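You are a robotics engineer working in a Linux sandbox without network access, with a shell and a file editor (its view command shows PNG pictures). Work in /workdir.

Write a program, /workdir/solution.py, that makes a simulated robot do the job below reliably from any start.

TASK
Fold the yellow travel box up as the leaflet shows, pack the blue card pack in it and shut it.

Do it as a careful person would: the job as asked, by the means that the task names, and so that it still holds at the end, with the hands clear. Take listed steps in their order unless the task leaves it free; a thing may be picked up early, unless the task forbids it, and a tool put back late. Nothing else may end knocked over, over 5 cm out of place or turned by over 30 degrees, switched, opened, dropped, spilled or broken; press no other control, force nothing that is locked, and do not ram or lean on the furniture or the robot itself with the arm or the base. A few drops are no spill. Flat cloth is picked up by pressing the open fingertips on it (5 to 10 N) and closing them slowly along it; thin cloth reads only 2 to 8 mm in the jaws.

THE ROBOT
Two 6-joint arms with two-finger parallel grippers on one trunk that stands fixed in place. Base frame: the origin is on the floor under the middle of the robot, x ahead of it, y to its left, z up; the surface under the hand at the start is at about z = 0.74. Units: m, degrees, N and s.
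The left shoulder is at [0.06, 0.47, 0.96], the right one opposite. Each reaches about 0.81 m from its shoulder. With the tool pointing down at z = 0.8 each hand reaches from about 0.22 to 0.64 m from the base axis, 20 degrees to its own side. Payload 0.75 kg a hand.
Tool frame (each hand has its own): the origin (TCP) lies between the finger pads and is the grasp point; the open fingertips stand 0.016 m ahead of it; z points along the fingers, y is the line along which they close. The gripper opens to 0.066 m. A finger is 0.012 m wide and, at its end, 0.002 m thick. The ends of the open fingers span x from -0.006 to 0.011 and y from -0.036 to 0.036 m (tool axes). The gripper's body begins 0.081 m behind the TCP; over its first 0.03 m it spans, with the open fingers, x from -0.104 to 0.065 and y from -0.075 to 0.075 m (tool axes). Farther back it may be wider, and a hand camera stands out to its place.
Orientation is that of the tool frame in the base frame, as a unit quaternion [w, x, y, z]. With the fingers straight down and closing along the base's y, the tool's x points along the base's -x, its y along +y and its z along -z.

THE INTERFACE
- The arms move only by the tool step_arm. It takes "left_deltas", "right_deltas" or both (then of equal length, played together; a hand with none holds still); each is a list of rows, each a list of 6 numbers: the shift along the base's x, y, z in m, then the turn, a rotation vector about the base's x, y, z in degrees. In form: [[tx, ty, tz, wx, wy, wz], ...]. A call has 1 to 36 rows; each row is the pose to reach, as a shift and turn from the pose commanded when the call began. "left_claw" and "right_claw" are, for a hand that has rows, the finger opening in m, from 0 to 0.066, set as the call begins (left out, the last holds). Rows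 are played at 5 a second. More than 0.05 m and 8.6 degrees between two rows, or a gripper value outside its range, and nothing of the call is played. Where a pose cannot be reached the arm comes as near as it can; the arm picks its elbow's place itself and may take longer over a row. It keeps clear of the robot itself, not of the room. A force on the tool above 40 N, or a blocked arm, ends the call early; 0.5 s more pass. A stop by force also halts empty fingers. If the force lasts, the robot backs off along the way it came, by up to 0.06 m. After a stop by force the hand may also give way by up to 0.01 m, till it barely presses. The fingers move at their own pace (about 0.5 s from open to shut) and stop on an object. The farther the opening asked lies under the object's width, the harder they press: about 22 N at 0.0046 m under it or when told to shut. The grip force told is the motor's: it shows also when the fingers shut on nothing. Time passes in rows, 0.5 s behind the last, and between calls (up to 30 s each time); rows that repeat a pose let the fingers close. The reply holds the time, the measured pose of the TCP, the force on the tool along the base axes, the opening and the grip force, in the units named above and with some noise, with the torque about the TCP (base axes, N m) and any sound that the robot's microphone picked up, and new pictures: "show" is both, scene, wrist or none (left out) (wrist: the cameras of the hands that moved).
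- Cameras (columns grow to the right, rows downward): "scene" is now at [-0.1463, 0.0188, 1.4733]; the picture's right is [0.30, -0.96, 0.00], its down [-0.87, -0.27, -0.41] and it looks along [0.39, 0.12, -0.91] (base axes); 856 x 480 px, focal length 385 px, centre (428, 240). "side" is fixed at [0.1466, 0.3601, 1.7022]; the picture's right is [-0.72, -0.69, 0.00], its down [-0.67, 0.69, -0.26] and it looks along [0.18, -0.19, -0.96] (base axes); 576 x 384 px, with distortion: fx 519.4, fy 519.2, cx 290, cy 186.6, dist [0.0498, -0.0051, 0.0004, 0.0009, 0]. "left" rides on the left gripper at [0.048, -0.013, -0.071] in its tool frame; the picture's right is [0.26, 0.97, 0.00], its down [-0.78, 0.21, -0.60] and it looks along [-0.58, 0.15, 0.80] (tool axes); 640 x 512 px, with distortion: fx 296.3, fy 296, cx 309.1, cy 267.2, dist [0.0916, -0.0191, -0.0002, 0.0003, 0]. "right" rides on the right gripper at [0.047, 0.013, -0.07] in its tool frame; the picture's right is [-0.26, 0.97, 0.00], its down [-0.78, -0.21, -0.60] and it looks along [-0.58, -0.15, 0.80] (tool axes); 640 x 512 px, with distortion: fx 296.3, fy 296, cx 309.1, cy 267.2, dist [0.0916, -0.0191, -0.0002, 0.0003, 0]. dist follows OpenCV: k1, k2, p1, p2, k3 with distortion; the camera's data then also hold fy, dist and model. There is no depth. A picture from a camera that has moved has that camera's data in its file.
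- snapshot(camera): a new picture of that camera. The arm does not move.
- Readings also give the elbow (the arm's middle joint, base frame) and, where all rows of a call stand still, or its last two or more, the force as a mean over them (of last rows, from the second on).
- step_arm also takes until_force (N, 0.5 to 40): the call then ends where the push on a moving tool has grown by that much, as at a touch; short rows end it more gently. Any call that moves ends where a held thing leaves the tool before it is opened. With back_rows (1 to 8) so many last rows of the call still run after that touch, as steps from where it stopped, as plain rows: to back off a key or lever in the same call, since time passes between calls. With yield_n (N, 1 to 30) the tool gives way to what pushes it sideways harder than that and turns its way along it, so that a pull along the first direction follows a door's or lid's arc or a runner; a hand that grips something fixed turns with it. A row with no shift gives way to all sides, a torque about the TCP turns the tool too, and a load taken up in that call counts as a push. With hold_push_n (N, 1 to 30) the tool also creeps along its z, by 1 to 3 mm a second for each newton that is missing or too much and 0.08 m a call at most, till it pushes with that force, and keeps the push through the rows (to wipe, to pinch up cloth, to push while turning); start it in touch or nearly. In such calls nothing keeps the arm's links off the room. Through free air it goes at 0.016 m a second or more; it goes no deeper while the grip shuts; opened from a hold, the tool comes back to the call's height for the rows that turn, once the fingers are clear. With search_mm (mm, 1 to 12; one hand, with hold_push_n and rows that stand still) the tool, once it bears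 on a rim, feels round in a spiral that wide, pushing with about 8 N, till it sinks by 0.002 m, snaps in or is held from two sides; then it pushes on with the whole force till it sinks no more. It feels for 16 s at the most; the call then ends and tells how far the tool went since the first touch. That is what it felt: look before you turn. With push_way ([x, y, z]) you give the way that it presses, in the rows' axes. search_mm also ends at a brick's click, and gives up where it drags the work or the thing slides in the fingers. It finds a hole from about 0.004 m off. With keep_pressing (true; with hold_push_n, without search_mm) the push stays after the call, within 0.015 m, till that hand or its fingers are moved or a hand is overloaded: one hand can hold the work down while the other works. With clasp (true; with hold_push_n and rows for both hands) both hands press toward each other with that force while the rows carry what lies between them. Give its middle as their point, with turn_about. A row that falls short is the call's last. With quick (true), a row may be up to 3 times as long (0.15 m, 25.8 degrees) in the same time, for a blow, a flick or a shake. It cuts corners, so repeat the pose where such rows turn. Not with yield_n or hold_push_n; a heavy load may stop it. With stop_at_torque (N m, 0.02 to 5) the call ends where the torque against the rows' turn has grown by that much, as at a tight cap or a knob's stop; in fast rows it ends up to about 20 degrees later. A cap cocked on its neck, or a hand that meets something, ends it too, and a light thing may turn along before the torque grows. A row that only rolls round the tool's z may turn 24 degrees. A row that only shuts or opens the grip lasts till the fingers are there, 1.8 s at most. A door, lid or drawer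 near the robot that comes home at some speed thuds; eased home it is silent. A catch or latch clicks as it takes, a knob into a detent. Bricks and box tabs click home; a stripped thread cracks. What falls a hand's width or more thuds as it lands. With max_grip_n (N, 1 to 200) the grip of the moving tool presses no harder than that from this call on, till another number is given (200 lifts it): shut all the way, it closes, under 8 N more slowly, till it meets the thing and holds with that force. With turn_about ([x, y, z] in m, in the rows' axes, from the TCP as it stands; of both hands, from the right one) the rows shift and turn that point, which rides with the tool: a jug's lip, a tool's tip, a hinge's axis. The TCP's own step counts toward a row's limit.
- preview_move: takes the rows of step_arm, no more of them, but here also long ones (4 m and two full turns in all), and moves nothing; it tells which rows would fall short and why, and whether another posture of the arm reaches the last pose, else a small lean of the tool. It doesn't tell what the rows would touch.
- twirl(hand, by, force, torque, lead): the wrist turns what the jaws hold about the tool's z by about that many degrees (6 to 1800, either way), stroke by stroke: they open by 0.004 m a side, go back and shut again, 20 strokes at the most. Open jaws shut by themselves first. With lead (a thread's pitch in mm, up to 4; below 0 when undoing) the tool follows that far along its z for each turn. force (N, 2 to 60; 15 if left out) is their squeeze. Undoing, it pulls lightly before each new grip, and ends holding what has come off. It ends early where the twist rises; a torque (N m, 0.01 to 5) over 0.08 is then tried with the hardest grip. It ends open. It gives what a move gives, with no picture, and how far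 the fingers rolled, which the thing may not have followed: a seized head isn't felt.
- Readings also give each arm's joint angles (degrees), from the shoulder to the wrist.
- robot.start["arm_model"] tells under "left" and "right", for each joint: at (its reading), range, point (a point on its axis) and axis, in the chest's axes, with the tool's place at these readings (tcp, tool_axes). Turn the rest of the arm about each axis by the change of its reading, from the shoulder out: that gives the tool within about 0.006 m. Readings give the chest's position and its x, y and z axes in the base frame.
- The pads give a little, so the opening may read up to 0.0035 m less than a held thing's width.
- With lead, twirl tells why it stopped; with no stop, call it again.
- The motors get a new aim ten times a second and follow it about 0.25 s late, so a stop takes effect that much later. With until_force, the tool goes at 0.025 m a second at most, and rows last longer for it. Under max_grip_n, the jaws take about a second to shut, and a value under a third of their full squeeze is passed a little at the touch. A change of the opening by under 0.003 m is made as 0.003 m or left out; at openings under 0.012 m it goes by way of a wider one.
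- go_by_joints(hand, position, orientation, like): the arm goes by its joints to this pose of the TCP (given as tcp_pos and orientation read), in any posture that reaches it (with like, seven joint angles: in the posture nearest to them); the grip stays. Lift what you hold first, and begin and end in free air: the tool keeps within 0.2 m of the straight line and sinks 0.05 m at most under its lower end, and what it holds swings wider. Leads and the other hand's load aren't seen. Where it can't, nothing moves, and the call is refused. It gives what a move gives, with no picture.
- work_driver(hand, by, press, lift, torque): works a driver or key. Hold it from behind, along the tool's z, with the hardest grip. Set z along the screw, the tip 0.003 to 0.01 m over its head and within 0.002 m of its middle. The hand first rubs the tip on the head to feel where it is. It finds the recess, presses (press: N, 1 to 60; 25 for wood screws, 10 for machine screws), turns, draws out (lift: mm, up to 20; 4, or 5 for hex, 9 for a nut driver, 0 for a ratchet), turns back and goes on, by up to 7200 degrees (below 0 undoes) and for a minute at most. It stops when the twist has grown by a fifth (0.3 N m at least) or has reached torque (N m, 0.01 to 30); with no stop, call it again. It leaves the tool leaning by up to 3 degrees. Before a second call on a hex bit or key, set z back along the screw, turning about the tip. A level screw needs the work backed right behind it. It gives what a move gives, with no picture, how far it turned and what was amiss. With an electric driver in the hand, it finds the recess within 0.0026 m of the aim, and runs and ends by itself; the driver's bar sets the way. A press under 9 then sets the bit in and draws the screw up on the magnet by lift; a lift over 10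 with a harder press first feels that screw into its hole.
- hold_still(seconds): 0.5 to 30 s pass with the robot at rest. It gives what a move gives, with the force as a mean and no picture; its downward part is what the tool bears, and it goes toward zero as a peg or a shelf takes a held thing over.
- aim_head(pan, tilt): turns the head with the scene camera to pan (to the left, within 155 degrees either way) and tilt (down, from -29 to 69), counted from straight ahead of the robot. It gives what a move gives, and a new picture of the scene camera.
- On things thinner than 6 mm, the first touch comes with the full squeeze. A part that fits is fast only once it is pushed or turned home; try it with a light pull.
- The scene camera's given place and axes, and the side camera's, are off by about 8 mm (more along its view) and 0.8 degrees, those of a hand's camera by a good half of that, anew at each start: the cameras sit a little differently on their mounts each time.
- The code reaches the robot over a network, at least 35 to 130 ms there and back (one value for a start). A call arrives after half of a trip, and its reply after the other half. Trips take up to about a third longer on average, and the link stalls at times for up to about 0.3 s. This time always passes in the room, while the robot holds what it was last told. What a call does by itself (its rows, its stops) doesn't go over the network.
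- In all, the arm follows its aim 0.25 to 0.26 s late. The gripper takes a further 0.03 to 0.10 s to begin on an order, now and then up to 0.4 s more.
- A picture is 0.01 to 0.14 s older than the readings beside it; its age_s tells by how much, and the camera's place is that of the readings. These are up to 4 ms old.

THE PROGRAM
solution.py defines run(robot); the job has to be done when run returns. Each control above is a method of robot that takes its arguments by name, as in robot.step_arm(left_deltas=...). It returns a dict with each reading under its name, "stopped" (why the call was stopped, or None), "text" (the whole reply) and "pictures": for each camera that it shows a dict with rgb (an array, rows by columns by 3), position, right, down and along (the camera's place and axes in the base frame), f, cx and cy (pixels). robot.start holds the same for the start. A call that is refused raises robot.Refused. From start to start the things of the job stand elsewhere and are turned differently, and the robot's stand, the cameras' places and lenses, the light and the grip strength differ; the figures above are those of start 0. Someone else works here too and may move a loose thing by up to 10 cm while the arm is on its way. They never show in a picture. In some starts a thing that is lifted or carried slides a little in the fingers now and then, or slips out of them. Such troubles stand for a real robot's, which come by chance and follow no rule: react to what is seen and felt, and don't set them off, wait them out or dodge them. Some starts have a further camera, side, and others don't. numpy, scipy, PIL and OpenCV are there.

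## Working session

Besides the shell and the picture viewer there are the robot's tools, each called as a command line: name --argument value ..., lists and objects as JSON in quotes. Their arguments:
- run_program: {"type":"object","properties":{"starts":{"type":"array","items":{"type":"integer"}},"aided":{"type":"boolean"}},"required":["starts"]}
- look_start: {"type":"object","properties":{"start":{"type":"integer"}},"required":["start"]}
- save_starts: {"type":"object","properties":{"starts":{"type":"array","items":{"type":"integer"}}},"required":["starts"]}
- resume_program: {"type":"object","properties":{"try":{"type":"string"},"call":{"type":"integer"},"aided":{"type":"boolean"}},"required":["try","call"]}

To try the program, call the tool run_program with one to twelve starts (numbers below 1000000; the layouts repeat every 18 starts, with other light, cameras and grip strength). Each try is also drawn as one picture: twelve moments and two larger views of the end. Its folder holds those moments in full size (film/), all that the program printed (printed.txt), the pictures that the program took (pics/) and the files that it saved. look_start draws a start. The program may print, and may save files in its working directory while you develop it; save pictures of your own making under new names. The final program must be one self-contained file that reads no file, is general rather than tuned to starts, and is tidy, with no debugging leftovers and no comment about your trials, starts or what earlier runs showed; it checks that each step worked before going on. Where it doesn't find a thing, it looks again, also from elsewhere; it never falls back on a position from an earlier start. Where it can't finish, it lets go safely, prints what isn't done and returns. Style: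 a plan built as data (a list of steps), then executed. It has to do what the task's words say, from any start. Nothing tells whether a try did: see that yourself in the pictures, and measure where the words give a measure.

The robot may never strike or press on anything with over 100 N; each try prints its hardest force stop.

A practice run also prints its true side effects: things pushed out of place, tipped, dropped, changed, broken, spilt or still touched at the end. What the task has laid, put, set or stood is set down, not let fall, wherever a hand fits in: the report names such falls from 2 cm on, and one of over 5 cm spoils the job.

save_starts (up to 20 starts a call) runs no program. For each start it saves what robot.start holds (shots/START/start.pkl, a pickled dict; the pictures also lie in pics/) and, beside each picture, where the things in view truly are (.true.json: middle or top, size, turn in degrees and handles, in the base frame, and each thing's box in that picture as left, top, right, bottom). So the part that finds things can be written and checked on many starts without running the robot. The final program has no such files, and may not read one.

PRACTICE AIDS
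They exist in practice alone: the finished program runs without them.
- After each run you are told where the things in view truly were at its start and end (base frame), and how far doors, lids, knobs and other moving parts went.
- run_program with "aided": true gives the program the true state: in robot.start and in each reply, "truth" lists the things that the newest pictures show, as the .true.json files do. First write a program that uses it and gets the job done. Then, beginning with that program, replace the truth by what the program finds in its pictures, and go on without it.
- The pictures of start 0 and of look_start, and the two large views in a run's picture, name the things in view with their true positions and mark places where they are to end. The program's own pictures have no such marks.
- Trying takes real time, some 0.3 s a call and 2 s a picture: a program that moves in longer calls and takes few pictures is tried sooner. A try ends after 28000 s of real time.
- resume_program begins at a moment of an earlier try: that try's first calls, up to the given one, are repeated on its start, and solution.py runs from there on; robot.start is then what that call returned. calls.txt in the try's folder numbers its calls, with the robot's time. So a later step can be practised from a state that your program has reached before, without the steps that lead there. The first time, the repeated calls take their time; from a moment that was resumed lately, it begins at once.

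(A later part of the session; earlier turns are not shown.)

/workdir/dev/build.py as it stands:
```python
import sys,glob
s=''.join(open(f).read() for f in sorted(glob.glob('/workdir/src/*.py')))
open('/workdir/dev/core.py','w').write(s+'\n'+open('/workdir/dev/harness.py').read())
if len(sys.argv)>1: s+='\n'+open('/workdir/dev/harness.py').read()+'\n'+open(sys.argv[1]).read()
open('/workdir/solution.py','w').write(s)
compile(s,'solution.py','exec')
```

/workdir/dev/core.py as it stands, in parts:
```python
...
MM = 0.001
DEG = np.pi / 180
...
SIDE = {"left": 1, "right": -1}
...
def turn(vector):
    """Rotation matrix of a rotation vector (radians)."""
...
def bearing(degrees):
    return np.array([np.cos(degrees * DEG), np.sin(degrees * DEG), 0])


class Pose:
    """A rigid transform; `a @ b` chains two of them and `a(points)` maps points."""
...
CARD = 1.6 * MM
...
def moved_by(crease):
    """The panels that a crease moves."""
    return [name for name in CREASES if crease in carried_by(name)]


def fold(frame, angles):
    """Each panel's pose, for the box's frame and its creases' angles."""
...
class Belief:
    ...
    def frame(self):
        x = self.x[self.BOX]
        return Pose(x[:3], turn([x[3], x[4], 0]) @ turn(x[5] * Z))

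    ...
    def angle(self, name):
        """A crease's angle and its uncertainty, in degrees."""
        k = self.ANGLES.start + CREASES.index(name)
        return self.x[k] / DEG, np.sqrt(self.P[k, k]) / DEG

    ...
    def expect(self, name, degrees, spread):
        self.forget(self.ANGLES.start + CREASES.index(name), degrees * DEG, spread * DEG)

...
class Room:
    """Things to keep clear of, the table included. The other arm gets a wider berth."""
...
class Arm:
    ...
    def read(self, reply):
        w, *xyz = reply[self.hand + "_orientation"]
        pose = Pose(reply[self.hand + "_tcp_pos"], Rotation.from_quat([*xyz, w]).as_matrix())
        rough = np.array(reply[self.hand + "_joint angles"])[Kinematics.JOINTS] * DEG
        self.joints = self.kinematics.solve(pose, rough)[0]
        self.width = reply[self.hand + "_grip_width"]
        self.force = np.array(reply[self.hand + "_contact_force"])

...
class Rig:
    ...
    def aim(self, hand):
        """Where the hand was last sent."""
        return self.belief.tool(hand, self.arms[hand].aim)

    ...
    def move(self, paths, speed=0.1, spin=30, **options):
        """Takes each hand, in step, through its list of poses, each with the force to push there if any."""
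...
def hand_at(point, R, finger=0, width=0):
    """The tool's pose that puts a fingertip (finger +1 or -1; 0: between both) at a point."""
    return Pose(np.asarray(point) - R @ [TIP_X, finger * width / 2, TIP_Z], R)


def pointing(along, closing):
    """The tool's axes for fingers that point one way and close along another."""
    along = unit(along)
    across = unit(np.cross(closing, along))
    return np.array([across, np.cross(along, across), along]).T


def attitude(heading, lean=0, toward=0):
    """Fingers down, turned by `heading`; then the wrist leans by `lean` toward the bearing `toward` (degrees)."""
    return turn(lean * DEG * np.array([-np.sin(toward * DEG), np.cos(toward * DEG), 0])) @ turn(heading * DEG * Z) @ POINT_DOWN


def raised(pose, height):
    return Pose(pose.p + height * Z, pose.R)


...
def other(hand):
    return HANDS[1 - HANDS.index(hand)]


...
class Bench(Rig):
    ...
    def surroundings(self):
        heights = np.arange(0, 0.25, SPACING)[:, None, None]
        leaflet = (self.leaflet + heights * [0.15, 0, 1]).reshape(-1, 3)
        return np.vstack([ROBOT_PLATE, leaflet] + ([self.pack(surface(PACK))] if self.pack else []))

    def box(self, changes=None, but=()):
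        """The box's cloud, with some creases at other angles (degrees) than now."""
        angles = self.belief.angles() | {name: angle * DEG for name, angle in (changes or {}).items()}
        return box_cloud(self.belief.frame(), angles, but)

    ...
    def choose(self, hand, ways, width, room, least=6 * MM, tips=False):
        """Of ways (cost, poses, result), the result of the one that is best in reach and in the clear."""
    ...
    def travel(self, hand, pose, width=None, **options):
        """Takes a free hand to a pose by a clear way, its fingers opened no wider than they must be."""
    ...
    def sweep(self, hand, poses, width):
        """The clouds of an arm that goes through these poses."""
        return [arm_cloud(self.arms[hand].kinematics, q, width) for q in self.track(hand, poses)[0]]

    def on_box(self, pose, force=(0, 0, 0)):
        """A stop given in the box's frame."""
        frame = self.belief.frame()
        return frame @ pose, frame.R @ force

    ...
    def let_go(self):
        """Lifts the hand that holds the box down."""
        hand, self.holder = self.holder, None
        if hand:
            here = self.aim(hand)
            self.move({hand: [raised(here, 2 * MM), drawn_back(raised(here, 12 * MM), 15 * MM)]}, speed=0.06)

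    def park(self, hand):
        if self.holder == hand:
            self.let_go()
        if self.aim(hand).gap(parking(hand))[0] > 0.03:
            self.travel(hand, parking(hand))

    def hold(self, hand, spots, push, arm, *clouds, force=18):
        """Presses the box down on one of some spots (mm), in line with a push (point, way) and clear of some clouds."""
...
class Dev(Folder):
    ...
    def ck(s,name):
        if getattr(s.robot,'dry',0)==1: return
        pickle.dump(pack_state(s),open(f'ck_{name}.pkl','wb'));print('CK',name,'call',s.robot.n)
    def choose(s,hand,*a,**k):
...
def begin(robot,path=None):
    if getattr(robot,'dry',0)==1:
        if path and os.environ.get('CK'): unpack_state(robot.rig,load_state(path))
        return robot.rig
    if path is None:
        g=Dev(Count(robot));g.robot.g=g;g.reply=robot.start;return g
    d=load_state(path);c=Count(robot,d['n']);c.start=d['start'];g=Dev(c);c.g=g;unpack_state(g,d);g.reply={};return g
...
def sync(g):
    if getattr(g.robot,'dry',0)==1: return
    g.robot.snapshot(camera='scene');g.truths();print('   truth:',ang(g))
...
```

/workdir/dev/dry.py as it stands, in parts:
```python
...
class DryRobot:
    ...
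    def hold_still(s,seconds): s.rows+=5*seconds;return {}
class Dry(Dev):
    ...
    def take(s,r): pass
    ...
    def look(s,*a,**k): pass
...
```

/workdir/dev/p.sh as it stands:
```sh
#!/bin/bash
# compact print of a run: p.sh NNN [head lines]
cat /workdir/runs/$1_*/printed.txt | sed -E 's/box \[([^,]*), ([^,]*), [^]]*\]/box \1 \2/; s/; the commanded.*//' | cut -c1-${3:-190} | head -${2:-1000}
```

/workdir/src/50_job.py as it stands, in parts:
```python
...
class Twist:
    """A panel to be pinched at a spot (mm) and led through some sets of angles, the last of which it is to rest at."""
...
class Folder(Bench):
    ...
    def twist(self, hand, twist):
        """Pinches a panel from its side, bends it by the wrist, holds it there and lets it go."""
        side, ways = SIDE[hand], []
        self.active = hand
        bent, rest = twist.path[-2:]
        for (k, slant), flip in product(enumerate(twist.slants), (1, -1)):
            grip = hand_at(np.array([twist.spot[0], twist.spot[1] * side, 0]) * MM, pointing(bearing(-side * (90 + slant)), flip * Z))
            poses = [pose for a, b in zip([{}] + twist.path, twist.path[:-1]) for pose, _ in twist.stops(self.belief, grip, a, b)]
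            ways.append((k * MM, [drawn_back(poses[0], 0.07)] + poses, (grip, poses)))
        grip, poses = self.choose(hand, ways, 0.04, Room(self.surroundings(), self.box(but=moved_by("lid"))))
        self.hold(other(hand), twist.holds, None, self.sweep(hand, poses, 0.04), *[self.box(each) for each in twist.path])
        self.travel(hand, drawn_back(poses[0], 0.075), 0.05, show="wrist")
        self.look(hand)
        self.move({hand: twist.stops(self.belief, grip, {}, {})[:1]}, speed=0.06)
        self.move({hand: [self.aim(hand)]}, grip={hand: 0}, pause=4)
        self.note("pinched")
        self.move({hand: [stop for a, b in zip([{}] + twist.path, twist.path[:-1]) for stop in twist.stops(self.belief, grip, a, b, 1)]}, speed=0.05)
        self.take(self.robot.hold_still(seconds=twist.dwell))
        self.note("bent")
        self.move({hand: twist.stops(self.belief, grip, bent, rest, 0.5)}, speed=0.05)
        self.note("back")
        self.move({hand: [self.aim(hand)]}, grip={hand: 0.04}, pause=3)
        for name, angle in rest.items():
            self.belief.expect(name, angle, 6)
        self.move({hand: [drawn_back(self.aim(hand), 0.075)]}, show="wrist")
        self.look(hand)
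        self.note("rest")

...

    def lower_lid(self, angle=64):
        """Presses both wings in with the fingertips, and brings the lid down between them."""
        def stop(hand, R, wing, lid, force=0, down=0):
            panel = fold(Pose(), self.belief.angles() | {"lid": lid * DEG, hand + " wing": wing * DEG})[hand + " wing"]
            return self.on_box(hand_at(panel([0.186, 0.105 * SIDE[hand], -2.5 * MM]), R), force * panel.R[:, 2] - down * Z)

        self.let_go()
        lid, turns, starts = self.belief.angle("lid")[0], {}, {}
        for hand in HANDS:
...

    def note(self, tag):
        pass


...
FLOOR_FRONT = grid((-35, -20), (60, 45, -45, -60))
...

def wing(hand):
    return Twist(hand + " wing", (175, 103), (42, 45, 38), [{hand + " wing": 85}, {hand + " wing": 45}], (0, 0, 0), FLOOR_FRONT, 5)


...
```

resume_program --try "051_start10" --call 347 --aided true

```text
start 10: the program ran to its end; ended at 1004 s after 88 calls; force stops 0; side effects: none; picture: runs/053_start10/film.png
truly, at the start (base frame, m): yellow travel box middle [0.398, 0.168, 0.741], turned -76.0 degrees; blue card pack middle [0.419, -0.208, 0.752], turned -86.0 degrees; yellow travel box inside top [0.402, 0.169, 0.742], turned -76.0 degrees; yellow travel box left outer wall middle [0.37, 0.279, 0.741], turned to -0.0 degrees (shut 90.0, open 0.0); yellow travel box left front ear middle [0.295, 0.258, 0.741], turned to -0.0 degrees (shut 90.0, open 0.0); yellow travel box left wall top middle [0.364, 0.304, 0.741], turned to 0.0 degrees (shut 90.0, open 0.0); yellow travel box left inner wall middle [0.357, 0.329, 0.741], turned to 0.0 degrees (shut 90.0, open 0.0); yellow travel box front wall middle [0.322, 0.149, 0.741], turned to 0.0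 degrees (shut 90.0, open 0.0); yellow travel box left back ear middle [0.446, 0.297, 0.741], turned to 0.0 degrees (shut 90.0, open 0.0); yellow travel box back wall middle [0.475, 0.188, 0.741], turned to -0.0 degrees (shut 90.0, open 0.0); yellow travel box right front ear middle [0.351, 0.04, 0.741], turned to -0.0 degrees (shut 90.0, open 0.0); yellow travel box left lid wing middle [0.529, 0.305, 0.741], turned to 0.0 degrees (shut 90.0, open 0.0); yellow travel box right inner wall middle [0.439, 0.008, 0.741], turned to 0.0 degrees (shut 90.0, open 0.0); yellow travel box right wall top middle [0.433, 0.033, 0.741], turned to 0.0 degrees (shut 90.0, open 0.0); yellow travel box right outer wall middle [0.427, 0.058, 0.741], turned to 0.0 degrees (shut 90.0, open 0.0); yellow travel box lid middle [0.551, 0.208, 0.741], turned to -0.0 degrees (shut 90.0, open 0.0)
truly, at the end (base frame, m): yellow travel box middle [0.332, 0.061, 0.741], turned -81.0 degrees; blue card pack middle [0.326, 0.056, 0.754], turned -81.0 degrees; yellow travel box inside top [0.336, 0.061, 0.742], turned -81.0 degrees; yellow travel box left lid wing middle [0.377, 0.163, 0.847], turned to 47.5 degrees (shut 90.0, open 0.0); yellow travel box right lid wing middle [0.405, -0.023, 0.847], turned to 47.8 degrees (shut 90.0, open 0.0); yellow travel box right wall top middle [0.345, -0.027, 0.788], turned to 90.4 degrees (shut 90.0, open 0.0); yellow travel box left back ear middle [0.349, 0.153, 0.763], turned to 89.5 degrees (shut 90.0, open 0.0); yellow travel box right outer wall middle [0.346, -0.029, 0.765], turned to 89.4 degrees (shut 90.0, open 0.0); yellow travel box right inner wall middle [0.345, -0.024, 0.765], turned to 88.8 degrees (shut 90.0, open 0.0); yellow travel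 box lid middle [0.402, 0.072, 0.841], turned to -17.4 degrees (shut 90.0, open 0.0); yellow travel box left wall top middle [0.318, 0.149, 0.788], turned to 88.6 degrees (shut 90.0, open 0.0); yellow travel box left outer wall middle [0.318, 0.151, 0.765], turned to 89.4 degrees (shut 90.0, open 0.0); yellow travel box left inner wall middle [0.319, 0.146, 0.765], turned to 90.6 degrees (shut 90.0, open 0.0); yellow travel box tuck flap middle [0.407, 0.072, 0.911], turned to 47.7 degrees (shut 90.0, open 0.0); yellow travel box back wall middle [0.387, 0.069, 0.765], turned to 90.7 degrees (shut 90.0, open 0.0); yellow travel box left front ear middle [0.287, 0.144, 0.763], turned to 89.5 degrees (shut 90.0, open 0.0)
truly, parts that move: yellow travel box left outer wall turns from 90 (shut) to 0 (open) degrees: -0 at the start, -0 to 89.5 on the way, 89.4 at the end; yellow travel box left front ear turns from 90 (shut) to 0 (open) degrees: -0 at the start, -0 to 89.5 on the way, 89.5 at the end; yellow travel box left wall top turns from 90 (shut) to 0 (open) degrees: 0 at the start, 0 to 88.6 on the way, 88.6 at the end; yellow travel box left inner wall turns from 90 (shut) to 0 (open) degrees: 0 at the start, 0 to 90.6 on the way, 90.6 at the end; yellow travel box front wall turns from 90 (shut) to 0 (open) degrees: 0 at the start, 0 to 89.6 on the way, 89.6 at the end; yellow travel box left back ear turns from 90 (shut) to 0 (open) degrees: 0 at the start, 0 to 89.5 on the way, 89.5 at the end; yellow travel box back wall turns from 90 (shut) to 0 (open) degrees: -0 at the start, -0 to 90.7 on the way, 90.7 at the end; yellow travel box right front ear turns from 90 (shut) to 0 (open) degrees: -0 at the start, -0 to 89.5 on the way, 89.5 at the end
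27 45 -7 seen 74 0.79
   truth: box [0.429, 0.038, 0.741] -8 t0 back=89 front=90 lbe=90 li=91 lo=89 lt=89 lw=15 lid=-22 ro=89 rt=90 rw=45 tf=48
  chose left clear 25 cost 0.0 ease 24 along [-0.67 -0.74  0.  ] x [-0.74  0.67  0.  ]
  chose right clear 15 cost 4.3 ease 7 tip [-20. -45.   1.] lean 0 to -180 cube -0 
[12] pinched: tip [ 72.3 106.2 110.4] f [-5.  2.  0.] w 1 box [0.429, 0.038, 0.741] -8 t0 back=90 front=90 lfe=90 li=91 lo=89 lt=89 lw=14 lid=-21 rbe=90 ri=89 rt=90 rw=45 tf=48 | bel 430 46 -8 seen 135 0.71
[13] bent: tip [ 57.2  87.4 117.4] f [-4.  4. -1.] w 1 box [0.429, 0.039, 0.741] -8 t0 back=90 front=90 lfe=90 li=91 lo=89 lt=89 lw=84 lid=-21 ri=89 rt=90 rw=45 tf=48 | bel 430 46 -8 seen 135 0.71
[14] back: tip [ 63.  101.1 115. ] f [-6.  2.  0.] w 1 box [0.429, 0.039, 0.741] -8 t0 back=90 front=90 li=91 lo=89 lt=89 lw=44 lid=-22 rbe=90 ri=89 ro=89 rt=90 rw=45 tf=48 | bel 430 46 -8 seen 135 0.71
[15] rest: tip [ 60.6 151.5 172.4] f [ 4. -2. -1.] w 40 box [0.429, 0.039, 0.741] -8 t0 back=90 front=90 lfe=90 li=91 lo=89 lt=89 lw=44 lid=-22 rbe=90 ri=89 rt=90 rw=45 tf=48 | bel 429 48 -7 seen 139 0.81
   truth: box [0.429, 0.039, 0.741] -8 t0 back=90 front=90 lfe=90 li=91 lo=89 lt=89 lw=44 lid=-22 rbe=90 ri=89 rt=90 rw=45 tf=48
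CK wings call 418
  chose left clear 12 cost 0.0 ease 26 
  chose right clear 12 cost 0.0 ease 27 
[16] wings in: tip [ 57.5  70.3 130.8] f [-4.  1.  0.] w 0 box [0.398, 0.046, 0.741] 1 t0 back=90 front=90 lfe=90 li=91 lo=89 lt=89 lw=48 lid=-17 ro=89 rt=90 rw=48 tf=48 | bel 430 48 -7 seen 175 0.83
[17] lid 1: tip [ 25.6  74.4 123.3] f [ 4. -1. -2.] w 0 box [0.373, 0.051, 0.741] 3 t0 back=90 front=90 lfe=90 li=91 lo=89 lt=89 lw=48 lid=-15 ro=89 rt=90 rw=48 tf=48 | bel 430 48 -7 seen 175 0.83
[18] lid 32: tip [-13.4  75.8  98.8] f [ 3. -1. -2.] w 0 box [0.342, 0.057, 0.741] 7 t0 back=91 front=90 lfe=90 li=91 lo=89 lt=89 lw=48 lid=-15 ro=89 rt=90 rw=49 tf=48 | bel 430 48 -7 seen 175 0.83
[19] lid 64: tip [-33.1  75.   60.4] f [ 1. -0.  2.] w 0 box [0.332, 0.061, 0.741] 9 t0 back=91 front=90 lfe=90 li=91 lo=89 lt=89 lw=48 lid=-17 ro=89 rt=90 rw=48 tf=48 | bel 430 48 -7 seen 175 0.83
[20] lowered 53: tip [  4.6 140.1  91. ] f [ 2. -2. -2.] w 0 box [0.332, 0.061, 0.741] 9 t0 back=91 front=90 lbe=90 lfe=90 li=91 lo=89 lt=89 lw=48 lid=-17 ro=89 rt=90 rw=48 tf=48 | bel 423 52 4 seen 37 0.17
   truth: box [0.332, 0.061, 0.741] 9 t0 back=91 lbe=90 lfe=90 li=91 lo=89 lt=89 lw=48 lid=-17 ri=89 ro=89 rt=90 rw=48 tf=48
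CK lowered call 435
```

```bash
cd /workdir && dev/p.sh 053 22 170 | cut -c1-175 | grep -v chose; cat > /tmp/e.py <<'EOF'
import sys;sys.path.insert(0,'dev');from sub import *
f='src/50_job.py'
s=open(f).read()
a=s.index('    def lower_lid(');b=s.index('    def note(self')
s=s[:a]+'''    def squeeze_wing(self, hand, holds, gap=21):
        """Slides the open fingers over the lid's edge, so that one tips the wing in, and squeezes the wing toward the lid."""
        side, ways = SIDE[hand], []
        self.active = hand

        def stop(way, v, ahead, push=0):
            slant, flip = way
            lid = self.belief.poses()["lid"]
            grip = hand_at(np.array([175, v * side, ahead]) * MM, pointing(bearing(-side * (90 + slant)), flip * Z))
            return lid @ grip, lid.R @ (-side * push * Y)

        path = [(118, 4), (100, 5, 0.5), (90, 11, 2), (80, 13, 3.5), (62, 13, 3), (46, 13, 1)]
        for way in product((15, 5, 25), (1, -1)):
            poses = [stop(way, *row)[0] for row in [(170, 4)] + path]
            ways.append((abs(way[0] - 15) * 0.1 * MM, poses, (way, poses)))
        way, poses = self.choose(hand, ways, 0.05, Room(self.surroundings(), self.box(but=moved_by("lid"))))
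        self.hold(other(hand), holds, None, self.sweep(hand, poses, 0.05), self.box({hand + " wing": 150}))
        self.travel(hand, poses[0], 0.032, show="wrist")
        self.look(hand)
        self.move({hand: [stop(way, *path[0])]})
        for part in (path[:3], path[3:5], path[5:]):
            self.move({hand: [stop(way, *row) for row in part]}, speed=0.03)
            self.note("in %d" % part[-1][0])
        self.move({hand: [stop(way, 46, gap / 2)]}, grip={hand: gap * MM}, pause=3)
        self.take(self.robot.hold_still(seconds=15))
        self.note("squeezed")
        self.move({hand: [stop(way, 46, 20)]}, grip={hand: 0.056}, speed=0.03, pause=1)
        self.belief.expect(hand + " wing", 86, 6)
        self.move({hand: [stop(way, 150, 20)]}, show="wrist")
        self.look(hand)
        self.note("wing %.0f" % self.belief.angle(hand + " wing")[0])

    def tuck_in(self, hand):
        """With the other hand behind the box, one finger leads the tuck flap in behind the front wall and the other presses the lid shut."""
        back, side, width = other(hand), SIDE[hand], 0.056
        self.active = hand
        self.let_go()

        def stop(way, lid, tuck, force=0, shift=(0, 0, 0)):
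            flip, R = way
            panel = fold(Pose(), {"back": 90 * DEG, "lid": lid * DEG, "tuck": tuck * DEG})["tuck"]
            return self.on_box(hand_at(panel([0.2417, 0, -CARD / 2]) + np.array(shift) * MM, R, flip, width), force * panel.R[:, 2] - 1.2 * Z * (force > 0))

        lid, tuck = self.belief.angle("lid")[0], self.belief.angle("tuck")[0]
        path = [(lid, tuck, 0, (-3, 0, 14)), (lid, tuck, 0), (lid + 5, tuck + 15, 1.5), (50, 82, 4), (58, 98, 6), (62, 110, 6), (66, 110, 6), (71, 110, 6)]
        ways = []
        for flip, aside in product((1, -1), (20, 10, 30)):
            R = turn(-side * aside * DEG * X) @ attitude(flip * 90, 10, 180)
            poses = [stop((flip, R), *row)[0] for row in path]
            ways.append((abs(aside - 20) * 0.1 * MM, poses, ((flip, R), poses)))
        way, poses = self.choose(hand, ways, width, Room(self.surroundings(), self.box()))
        ways = []
        for heading, lean, toward, v in product(range(-180, 180, 45), (35, 45, 55), (50, 65, 80), (25, 40)):
            pose = hand_at(np.array([60.5, -v * side, 36]) * MM, attitude(heading, lean, -toward * side))
            ways.append((v * 0.1 * MM, [self.belief.frame() @ pose], pose))
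        brace = self.choose(back, ways, 0, Room(self.surroundings(), self.box(), arm=self.sweep(hand, poses, width)))
        self.park(hand)
        self.travel(back, self.belief.frame() @ Pose(brace.p + [0.015, 0, 0.015], brace.R), 0, show="wrist")
        self.look(back)
        self.move({back: [self.on_box(brace)]}, speed=0.04)
        self.travel(hand, raised(poses[0], 0.03), width, show="wrist")
        self.look(hand)
        for part in (path[:2], path[2:4], path[4:6], path[6:7], path[7:]):
            stops = [stop(way, *row) for row in part]
            self.move({hand: stops, back: [(self.on_box(brace)[0], -push * [1, 1, 0]) for _, push in stops]}, speed=0.03)
            self.note("at %s" % (part[-1][:2],))
        self.move({hand: [stop(way, 71, 110, 0, (-16, 0, 0))], back: [self.on_box(brace)]}, speed=0.03)
        self.note("off")
        self.move({hand: [(stop(way, 71, 110, 0, (-18, 0, -15))[0], -5 * Z)]}, speed=0.02, pause=3)
        self.note("down")
        self.take(self.robot.hold_still(seconds=10))
        self.move({hand: [raised(self.aim(hand), 0.004), raised(self.aim(hand), 0.07)]}, show="wrist")
        self.belief.expect("lid", 88, 4)
        self.belief.expect("tuck", 92, 4)
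        self.look(hand)
        self.note("up")

'''+s[b:]
open(f,'w').write(s)
sub(f,'''        self.hold(other(hand), twist.holds, None, self.sweep(hand, poses, 0.04), *[self.box(each) for each in twist.path])
''','''        if twist.holds:
            self.hold(other(hand), twist.holds, None, self.sweep(hand, poses, 0.04), *[self.box(each) for each in twist.path])
        else:
            self.let_go()
            self.park(other(hand))
''')
sub(f,'''def wing(hand):''','''LID_DOWN = Twist("tuck", (236, 60), (28, 22, 35), [{"lid": 62}, {"lid": 35}], (0, 0, -4), [], 10)


def wing(hand):''')
EOF
python3 /tmp/e.py
cat > dev/f5.py <<'EOF'
def run(robot):
    g=begin(robot,'053_start10/ck_wings.pkl');sync(g)
    g.squeeze_wing('left',FLOOR_FRONT);sync(g)
    g.squeeze_wing('right',FLOOR_FRONT);sync(g);g.ck('squeezed')
    g.twist('right',LID_DOWN);sync(g);g.ck('lowered')
    g.tuck_in('right');sync(g);g.ck('shut')
EOF
python3 dev/build.py dev/f5.py;  CK=1 python3 dev/dry.py dev/f5.py 10
```

```text
   truth: box 0.427 0.037 -8 t0 back=90 front=89 lfe=90 li=90 lo=89 lt=89 lw=15 lid=-22 ri=89 ro=89 rt=90
[0] gripped: tip [ -43.3 -296.9    5.3] f [-1.  0.  3.] w 53 box 0.427 0.037 -8 t0 back=90 front=89 lfe=90 li=90 lo=89 lt=89 lw=15 lid=-22 rt=90 | bel 426 44 -7 seen 147 
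[1] lifted: tip [ -43.3 -298.3   19.6] f [ 1.  2. -3.] w 53 box 0.427 0.037 -8 t0 back=90 front=89 lfe=90 li=90 lo=89 lt=89 lw=15 lid=-22 rt=90 | bel 426 44 -7 seen 147 0
[2] over: tip [-23.6  -3.3  14.4] f [-2. -7. -0.] w 53 box 0.427 0.037 -8 t0 back=90 front=89 lfe=90 li=90 lo=89 lt=89 lw=15 lid=-22 ri=89 ro=89 rt=90 | bel 425 44 -7 see
[3] set: tip [-21.5   0.8   6.5] f [-1. -0. -3.] w 66 box 0.429 0.039 -8 t0 back=90 front=89 lfe=90 li=90 lo=89 lt=89 lw=15 lid=-22 ri=89 ro=89 rt=90 | bel 425 44 -7 seen
   truth: box 0.429 0.039 -8 t0 back=90 front=89 lfe=90 li=90 lo=89 lt=89 lw=15 lid=-22 rfe=90 ri=89 ro=89 rt=90
CK packed call 365
[4] pinched: tip [102.8 -62.3 167.2] f [-4. -5.  0.] w 1 box 0.429 0.039 -8 t0 back=90 front=89 lfe=90 li=90 lo=89 lt=89 lw=15 lid=-22 ri=89 ro=89 rt=90 | bel 429 48 -7 s
[5] bent: tip [ 78.3 -62.9 155.7] f [ 0. -1.  2.] w 1 box 0.429 0.039 -8 t0 back=89 front=89 lbe=90 lfe=90 li=90 lo=89 lt=89 lid=-21 ri=89 ro=89 rt=90 tf=92 | bel 429 48 
[6] back: tip [ 87.  -62.9 166.3] f [-3. -3.  2.] w 1 box 0.429 0.039 -8 t0 back=90 front=89 lbe=90 lfe=90 li=90 lo=89 lt=89 lid=-21 ri=89 ro=89 rt=90 tf=48 | bel 429 48 
[7] rest: tip [  57.5 -129.   189.1] f [ 3.  1. -0.] w 40 box 0.429 0.039 -8 t0 back=90 front=89 lbe=90 lfe=90 li=90 lo=89 lt=89 lw=15 lid=-21 ri=89 ro=89 rt=90 | bel 428
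   truth: box 0.429 0.039 -8 t0 back=90 front=89 lbe=90 lfe=90 li=90 lo=89 lt=89 lw=15 lid=-21 ri=89 ro=89 rt=90
CK tuck call 382
[8] pinched: tip [  79.6 -106.1  110.7] f [-4. -3.  1.] w 1 box 0.429 0.039 -8 t0 back=90 front=90 lbe=90 li=90 lo=89 lt=89 lw=15 lid=-21 ro=89 rt=90 rw=1 tf=48 | bel 429
[9] bent: tip [ 57.1 -84.3 119.8] f [-3. -5.  0.] w 1 box 0.429 0.038 -8 t0 back=90 front=90 lbe=90 li=91 lo=89 lt=89 lw=15 lid=-21 ri=89 ro=89 rt=90 rw=85 tf=48 | bel 42
[10] back: tip [ 64.8 -99.5 116.9] f [ 3.  4. -4.] w 1 box 0.429 0.038 -8 t0 back=89 front=90 lbe=90 li=91 lo=89 lt=89 lw=15 lid=-22 ro=89 rt=90 rw=45 tf=48 | bel 429 46 
[11] rest: tip [  62.  -153.3  172.7] f [4. 3. 1.] w 40 box 0.429 0.038 -8 t0 back=89 front=90 lbe=90 li=91 lo=89 lt=89 lw=15 lid=-22 ro=89 rt=90 rw=45 tf=48 | bel 427 45
== layout 10
  chose left clear 25 cost 0.0 ease 15 (15, -1)
  chose right clear 15 cost -0.7 ease 6 tip [-20. -45.   1.] lean 0 to -180 cube -0 stays
  chose right clear 25 cost 0.0 ease 20 (15, 1)
  chose left clear 15 cost 3.4 ease 22 tip [-20.  45.   1.] lean 0 to -180 cube 90 
   FAILED the right hand has no room to work ['run', 'twist', 'choose', 'choose']
   calls 23 robot time 76 cpu 7
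```

```bash
cd /workdir && wc -l src/*.py dev/*.py && cat src/10_geometry.py src/20_box.py
```

```text
   177 src/10_geometry.py
   114 src/20_box.py
   295 src/30_vision.py
    65 src/35_things.py
    56 src/38_room.py
   185 src/40_motion.py
   188 src/45_bench.py
   526 src/50_job.py
     6 dev/build.py
  1779 dev/core.py
    57 dev/dry.py
    14 dev/e1.py
    25 dev/e2.py
    30 dev/e3.py
    17 dev/e4.py
    16 dev/e5.py
    21 dev/e6.py
    25 dev/e7.py
    16 dev/e8.py
    31 dev/errfit.py
    12 dev/f1.py
    18 dev/f2.py
    19 dev/f3.py
    26 dev/f4.py
     6 dev/f5.py
    11 dev/f6.py
     8 dev/f7.py
    60 dev/fingfit.py
    75 dev/flatfit.py
    26 dev/fric.py
    14 dev/fric2.py
    22 dev/fv.py
   172 dev/harness.py
    46 dev/kin.py
    40 dev/lib0.py
    34 dev/opt.py
    27 dev/opt3.py
    21 dev/ortho.py
    21 dev/playfit.py
    16 dev/plot.py
    19 dev/stiff.py
     4 dev/sub.py
    16 dev/t1.py
    22 dev/t2.py
    12 dev/t3.py
    11 dev/t4.py
    24 dev/t5.py
    15 dev/t6.py
     6 dev/t7.py
    17 dev/t8.py
     3 dev/t9.py
    21 dev/vt.py
    19 dev/w1.py
  4506 total
"""Folds the yellow travel box as the leaflet shows, packs the blue card pack and shuts the lid."""
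import re
from dataclasses import dataclass
from functools import lru_cache
from itertools import product

import cv2
import numpy as np
from scipy.ndimage import map_coordinates
from scipy.optimize import minimize
from scipy.spatial import ConvexHull, cKDTree
from scipy.spatial.transform import Rotation

MM = 0.001
DEG = np.pi / 180
HANDS = ("left", "right")
SIDE = {"left": 1, "right": -1}
TABLE_Z = 0.74
X, Y, Z = np.eye(3)


class Failed(Exception):
    """A step could not be done."""


# ---------------------------------------------------------------- geometry

def turn(vector):
    """Rotation matrix of a rotation vector (radians)."""
    x, y, z = vector
    angle = np.sqrt(x * x + y * y + z * z)
    if angle < 1e-12:
        return np.eye(3)
    k = np.array([[0, -z, y], [z, 0, -x], [-y, x, 0]]) / angle
    return np.eye(3) + np.sin(angle) * k + (1 - np.cos(angle)) * k @ k


def rotvec(matrix):
    return Rotation.from_matrix(matrix).as_rotvec()


def unit(vector):
    vector = np.asarray(vector, float)
    return vector / np.linalg.norm(vector, axis=-1, keepdims=True)


def bearing(degrees):
    return np.array([np.cos(degrees * DEG), np.sin(degrees * DEG), 0])


class Pose:
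    """A rigid transform; `a @ b` chains two of them and `a(points)` maps points."""

    def __init__(self, p=(0, 0, 0), R=np.eye(3)):
        self.p, self.R = np.array(p, float), np.array(R, float)

    def __matmul__(self, other):
        return Pose(self.R @ other.p + self.p, self.R @ other.R)

    def __call__(self, points):
        return np.asarray(points) @ self.R.T + self.p

    def inverse(self):
        return Pose(-self.R.T @ self.p, self.R.T)

    def toward(self, other, share):
        return Pose(self.p + share * (other.p - self.p), turn(share * rotvec(other.R @ self.R.T)) @ self.R)

    def gap(self, other):
        return np.linalg.norm(other.p - self.p), np.linalg.norm(rotvec(other.R @ self.R.T))


def about(point, vector):
    """The turn by a rotation vector about a point."""
    R = turn(vector)
    return Pose(point - R @ point, R)


class Kinematics:
    """One arm's six joints, from the model that the robot gives."""
    JOINTS = [0, 1, 3, 4, 5, 6]

    def __init__(self, start, hand):
        model = start["arm_model"][hand]
        chest = Pose(start["chest position"], np.array(start["chest axes"]).T)
        self.zero = np.array(model["at"])[self.JOINTS] * DEG
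        self.range = np.array(model["range"])[self.JOINTS] * DEG
        self.points = chest(np.array(model["point"])[self.JOINTS])
        self.axes = unit(np.array(model["axis"])[self.JOINTS] @ chest.R.T)
        self.tool = chest @ Pose(model["tcp"], turn(rotvec(np.array(model["tool_axes"]).T)))

    def forward(self, q):
        """The tool's pose, and each joint's axis and a point on it."""
        link, axes, points = Pose(), [], []
        for axis, point, angle in zip(self.axes, self.points, q - self.zero):
            axes.append(link.R @ axis)
            points.append(link(point))
            link = link @ about(point, axis * angle)
        return link @ self.tool, np.array(axes), np.array(points)

    def pose(self, q):
        return self.forward(q)[0]

    def solve(self, goal, q):
        """The joint angles nearest to q that give the pose, and how far they miss it."""
        q = np.array(q, float)
        for _ in range(40):
            pose, axes, points = self.forward(q)
            miss = np.r_[goal.p - pose.p, 0.2 * rotvec(goal.R @ pose.R.T)]
            if np.abs(miss).max() < 1e-5:
                break
            J = np.vstack([np.cross(axes, pose.p - points).T, 0.2 * axes.T])
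            step = np.linalg.solve(J.T @ J + 1e-5 * np.eye(6), J.T @ miss)
            q = np.clip(q + step * min(1, 0.3 / np.abs(step).max()), *self.range.T)
        return q, np.linalg.norm(miss)

    def posture(self, goal):
        """The joint angles for a pose with the elbow up and the wrist bent down, and how far they miss it."""
        q = np.array([0, 20, 80, 0, 80, 0]) * DEG
        ahead, wanted = (point - self.points[0] for point in (self.pose(q).p, goal(-WRIST * Z)))
        q[0] = np.arctan2(np.cross(ahead, wanted) @ self.axes[0], ahead[:2] @ wanted[:2])
        tool, axes, _ = self.forward(q)
        upright = Pose(goal(-WRIST * Z) + WRIST * tool.R[:, 2], tool.R)
        q = self.solve(upright, q)[0]
        tool, axes, _ = self.forward(q)
        forearm, along = axes[3] * np.sign(axes[3] @ wanted), goal.R[:, 2]
        pitch_axis = np.cross(forearm, along) * np.sign(np.cross(forearm, tool.R[:, 2]) @ axes[4])
        q[3] += np.arctan2(np.cross(axes[4], pitch_axis) @ axes[3], axes[4] @ pitch_axis)
        q[4] = np.arccos(np.clip(forearm @ along, -1, 1))
        tool, axes, _ = self.forward(q)
        q[5] += np.arctan2(np.cross(tool.R[:, 0], goal.R[:, 0]) @ axes[5], tool.R[:, 0] @ goal.R[:, 0])
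        return self.solve(goal, q)

    def ease(self, q):
        """How far the joints are from their limits, from a straight wrist and from a stretched elbow."""
        return min((self.range[:, 1] - q).min(), (q - self.range[:, 0]).min(), q[4] - 10 * DEG, q[2] - 20 * DEG)

    def gravity(self, q):
        """Roughly the torque of the arm's weight on each joint (N m)."""
        pose, axes, points = self.forward(q)
        masses = [(1, 0.8, (points[1] + points[2]) / 2), (2, 0.35, 0.7 * points[2] + 0.3 * points[4]),
                  (3, 0.4, 0.25 * points[2] + 0.75 * points[4]), (4, 0.1, points[4]),
                  (5, 0.65, pose([-0.015, 0, -0.1]))]
        torque = np.zeros(6)
        for link, mass, place in masses:
            arms = np.cross(place - points[:link + 1], -9.81 * mass * Z)
            torque[:link + 1] += (axes[:link + 1] * arms).sum(1)
        return torque


# The gripper, in its tool frame.
TIP_Z = 16 * MM
TIP_X = 3.7 * MM
WRIST = 206 * MM
WIDE_OPEN = 0.066


def finger_corner(back, side, face, sign, width):
    """A corner of a finger's section `back` from its tip: side -1/+1 along x, face 0 inner, 1 outer."""
    x = -1.5 * MM - 0.34 * back if side < 0 else 8.9 * MM + 0.19 * back
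    return np.array([x, sign * (width / 2 + (0.46 if face else 0.09) * back), TIP_Z - back])


def block(xs, ys, zs):
    return np.array([[x, y, z] for x in xs for y in ys for z in zs]) * MM


def gripper_parts(width):
    """Corners of the convex parts of a hand."""
    parts = []
    for sign in (1, -1):
        inner = sign * (width / 2 / MM + np.array([5, 26]))
        parts.append(np.array([finger_corner(back, side, face, sign, width)
                               for back in (0, 48 * MM) for side in (-1, 1) for face in (0, 1)]))
        parts.append(np.vstack([parts[-1][4:], block((-22, 33), inner, (-42, -52)), block((-20, 20), inner, (-70,))]))
    return parts + [block((-28, 25), (-75, 75), (-100, -70)), block((-35, 35), (-38, 38), (-200, -100)),
                    block((-104, -28), (-24, 24), (-132, -86)), block((25, 66), (-26, 26), (-90, -64))]


# ---------------------------------------------------------------- the box
# Its frame: origin in the middle of the floor, u toward the lid, v to the left, w up. Outlines are in mm.

CARD = 1.6 * MM


@dataclass
class Panel:
    parent: str
    pivot: np.ndarray
    axis: np.ndarray
    outline: np.ndarray


def make_panels():
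    def mirrored(half):
        return half + [(u, -v) for u, v in half[::-1]]

    def panel(parent, pivot, axis, outline):
        return Panel(parent, np.array([*pivot, 0]) * MM, axis, np.array(outline, float) * MM)

    ear = [(57.5, 88.4), (57.5, 135.5), (61, 139), (86.5, 139), (100, 114), (101.5, 88.4)]
    panels = {
        "floor": panel(None, (0, 0), Z, mirrored([(-56, 90.6), (56, 90.6)])),
        "front": panel("floor", (-56, 0), Y, mirrored(
            [(-92, 1.5), (-93.5, 5.5), (-97.5, 9.5), (-103, 11), (-103, 88.4), (-56, 88.4)])),
        "back": panel("floor", (56, 0), -Y, mirrored([(56, 88.4), (103, 88.4), (103, 82.8)])),
        "lid": panel("back", (103, 0), -Y, mirrored([(103, 82.8), (212.7, 82.8), (212.7, 77)])),
        "tuck": panel("lid", (212.7, 0), -Y, mirrored([(212.7, 77), (235, 77), (245, 74), (252, 67), (254.7, 57)])),
    }
    for hand, sign in SIDE.items():
        for name, parent, hinge, outline in [
            ("front ear", "front", 88.4, [(-u, v) for u, v in ear]),
            ("back ear", "back", 88.4, ear),
            ("outer", "floor", 90.6, [(-55.3, 90.6), (-55.3, 137.8), (55.3, 137.8), (55.3, 90.6)]),
            ("top", hand + " outer", 137.8, [(-54.5, 137.8), (-54.5, 142.6), (54.5, 142.6), (54.5, 137.8)]),
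            ("inner", hand + " top", 142.6, [(-54.3, 142.6), (-51.5, 188), (51.5, 188), (54.3, 142.6)]),
            ("wing", "lid", 82.8, [(104.5, 82.8), (107, 92), (115.5, 102), (130, 112.5), (155, 120.5),
                                   (196.5, 120.5), (209.5, 82.8)]),
        ]:
            panels[f"{hand} {name}"] = panel(parent, (0, sign * hinge), sign * X, [(u, sign * v) for u, v in outline])
    return panels


PANELS = make_panels()
NAMES = list(PANELS)
CREASES = NAMES[1:]
SLOTS = [np.array([(a * 18, b * 83), (a * 42, b * 83), (a * 42, b * 87), (a * 18, b * 87)]) * MM
         for a in (1, -1) for b in (1, -1)]


def carried_by(name):
    """The creases that move a panel."""
    return [] if name == "floor" else [name] + carried_by(PANELS[name].parent)


def moved_by(crease):
    """The panels that a crease moves."""
    return [name for name in CREASES if crease in carried_by(name)]


def fold(frame, angles):
    """Each panel's pose, for the box's frame and its creases' angles."""
    poses = {"floor": frame}
    for name in CREASES:
        panel = PANELS[name]
        poses[name] = poses[panel.parent] @ about(panel.pivot, panel.axis * angles.get(name, 0))
    return poses


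class Blank:
    """The flat blank as a map of panels, and points along the panels' rims."""
    CELL = 0.25 * MM
    CORNER = np.array([-110, -200]) * MM

    def __init__(self):
        self.map = np.full((1600, 1500), -1, np.int32)
        loops = [(k, PANELS[name].outline) for k, name in enumerate(NAMES)] + [(-1, slot) for slot in SLOTS]
        for label, loop in loops:
            cv2.fillPoly(self.map, [np.int32(np.round((loop - self.CORNER) / self.CELL))], label)
        rims = []
        for label, loop in loops:
            for a, b in zip(loop, np.roll(loop, -1, 0)):
                count = int(np.linalg.norm(b - a) / (3 * MM))
                normal = unit([b[1] - a[1], a[0] - b[0]])
                for share in (np.arange(count) + 0.5) / max(count, 1):
                    point = a + share * (b - a)
                    out = normal if self.label(point - 0.6 * MM * normal) == max(label, 0) else -normal
                    beyond = self.label(point + 0.6 * MM * out)
                    if beyond < max(label, 0):
                        rims.append((max(label, 0), beyond, *point, 0, *out, 0))
        rims = np.array(rims)
        self.panel, self.hinged = rims[:, 0].astype(int), rims[:, 1] >= 0
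        self.point, self.normal = rims[:, 2:5], rims[:, 5:]

    def label(self, points):
        cells = np.nan_to_num((np.asarray(points)[..., :2] - self.CORNER) / self.CELL + 0.5)
        cells = np.clip(cells, 0, [1499, 1599]).astype(int)
        return self.map[cells[..., 1], cells[..., 0]]

    def cast(self, poses, origin, rays):
        """The first panel that each ray meets (-1 for none), and how far off."""
        label, reach = np.full(rays.shape[:-1], -1), np.full(rays.shape[:-1], np.inf)
        for k, name in enumerate(NAMES):
            start, way = poses[name].inverse()(origin), rays @ poses[name].R
            length = -start[2] / np.where(np.abs(way[..., 2]) < 1e-9, 1e-9, way[..., 2])
            hit = (length > 0) & (length < reach) & (self.label(start + length[..., None] * way) == k)
            label[hit], reach[hit] = k, length[hit]
        return label, reach


BLANK = Blank()
```

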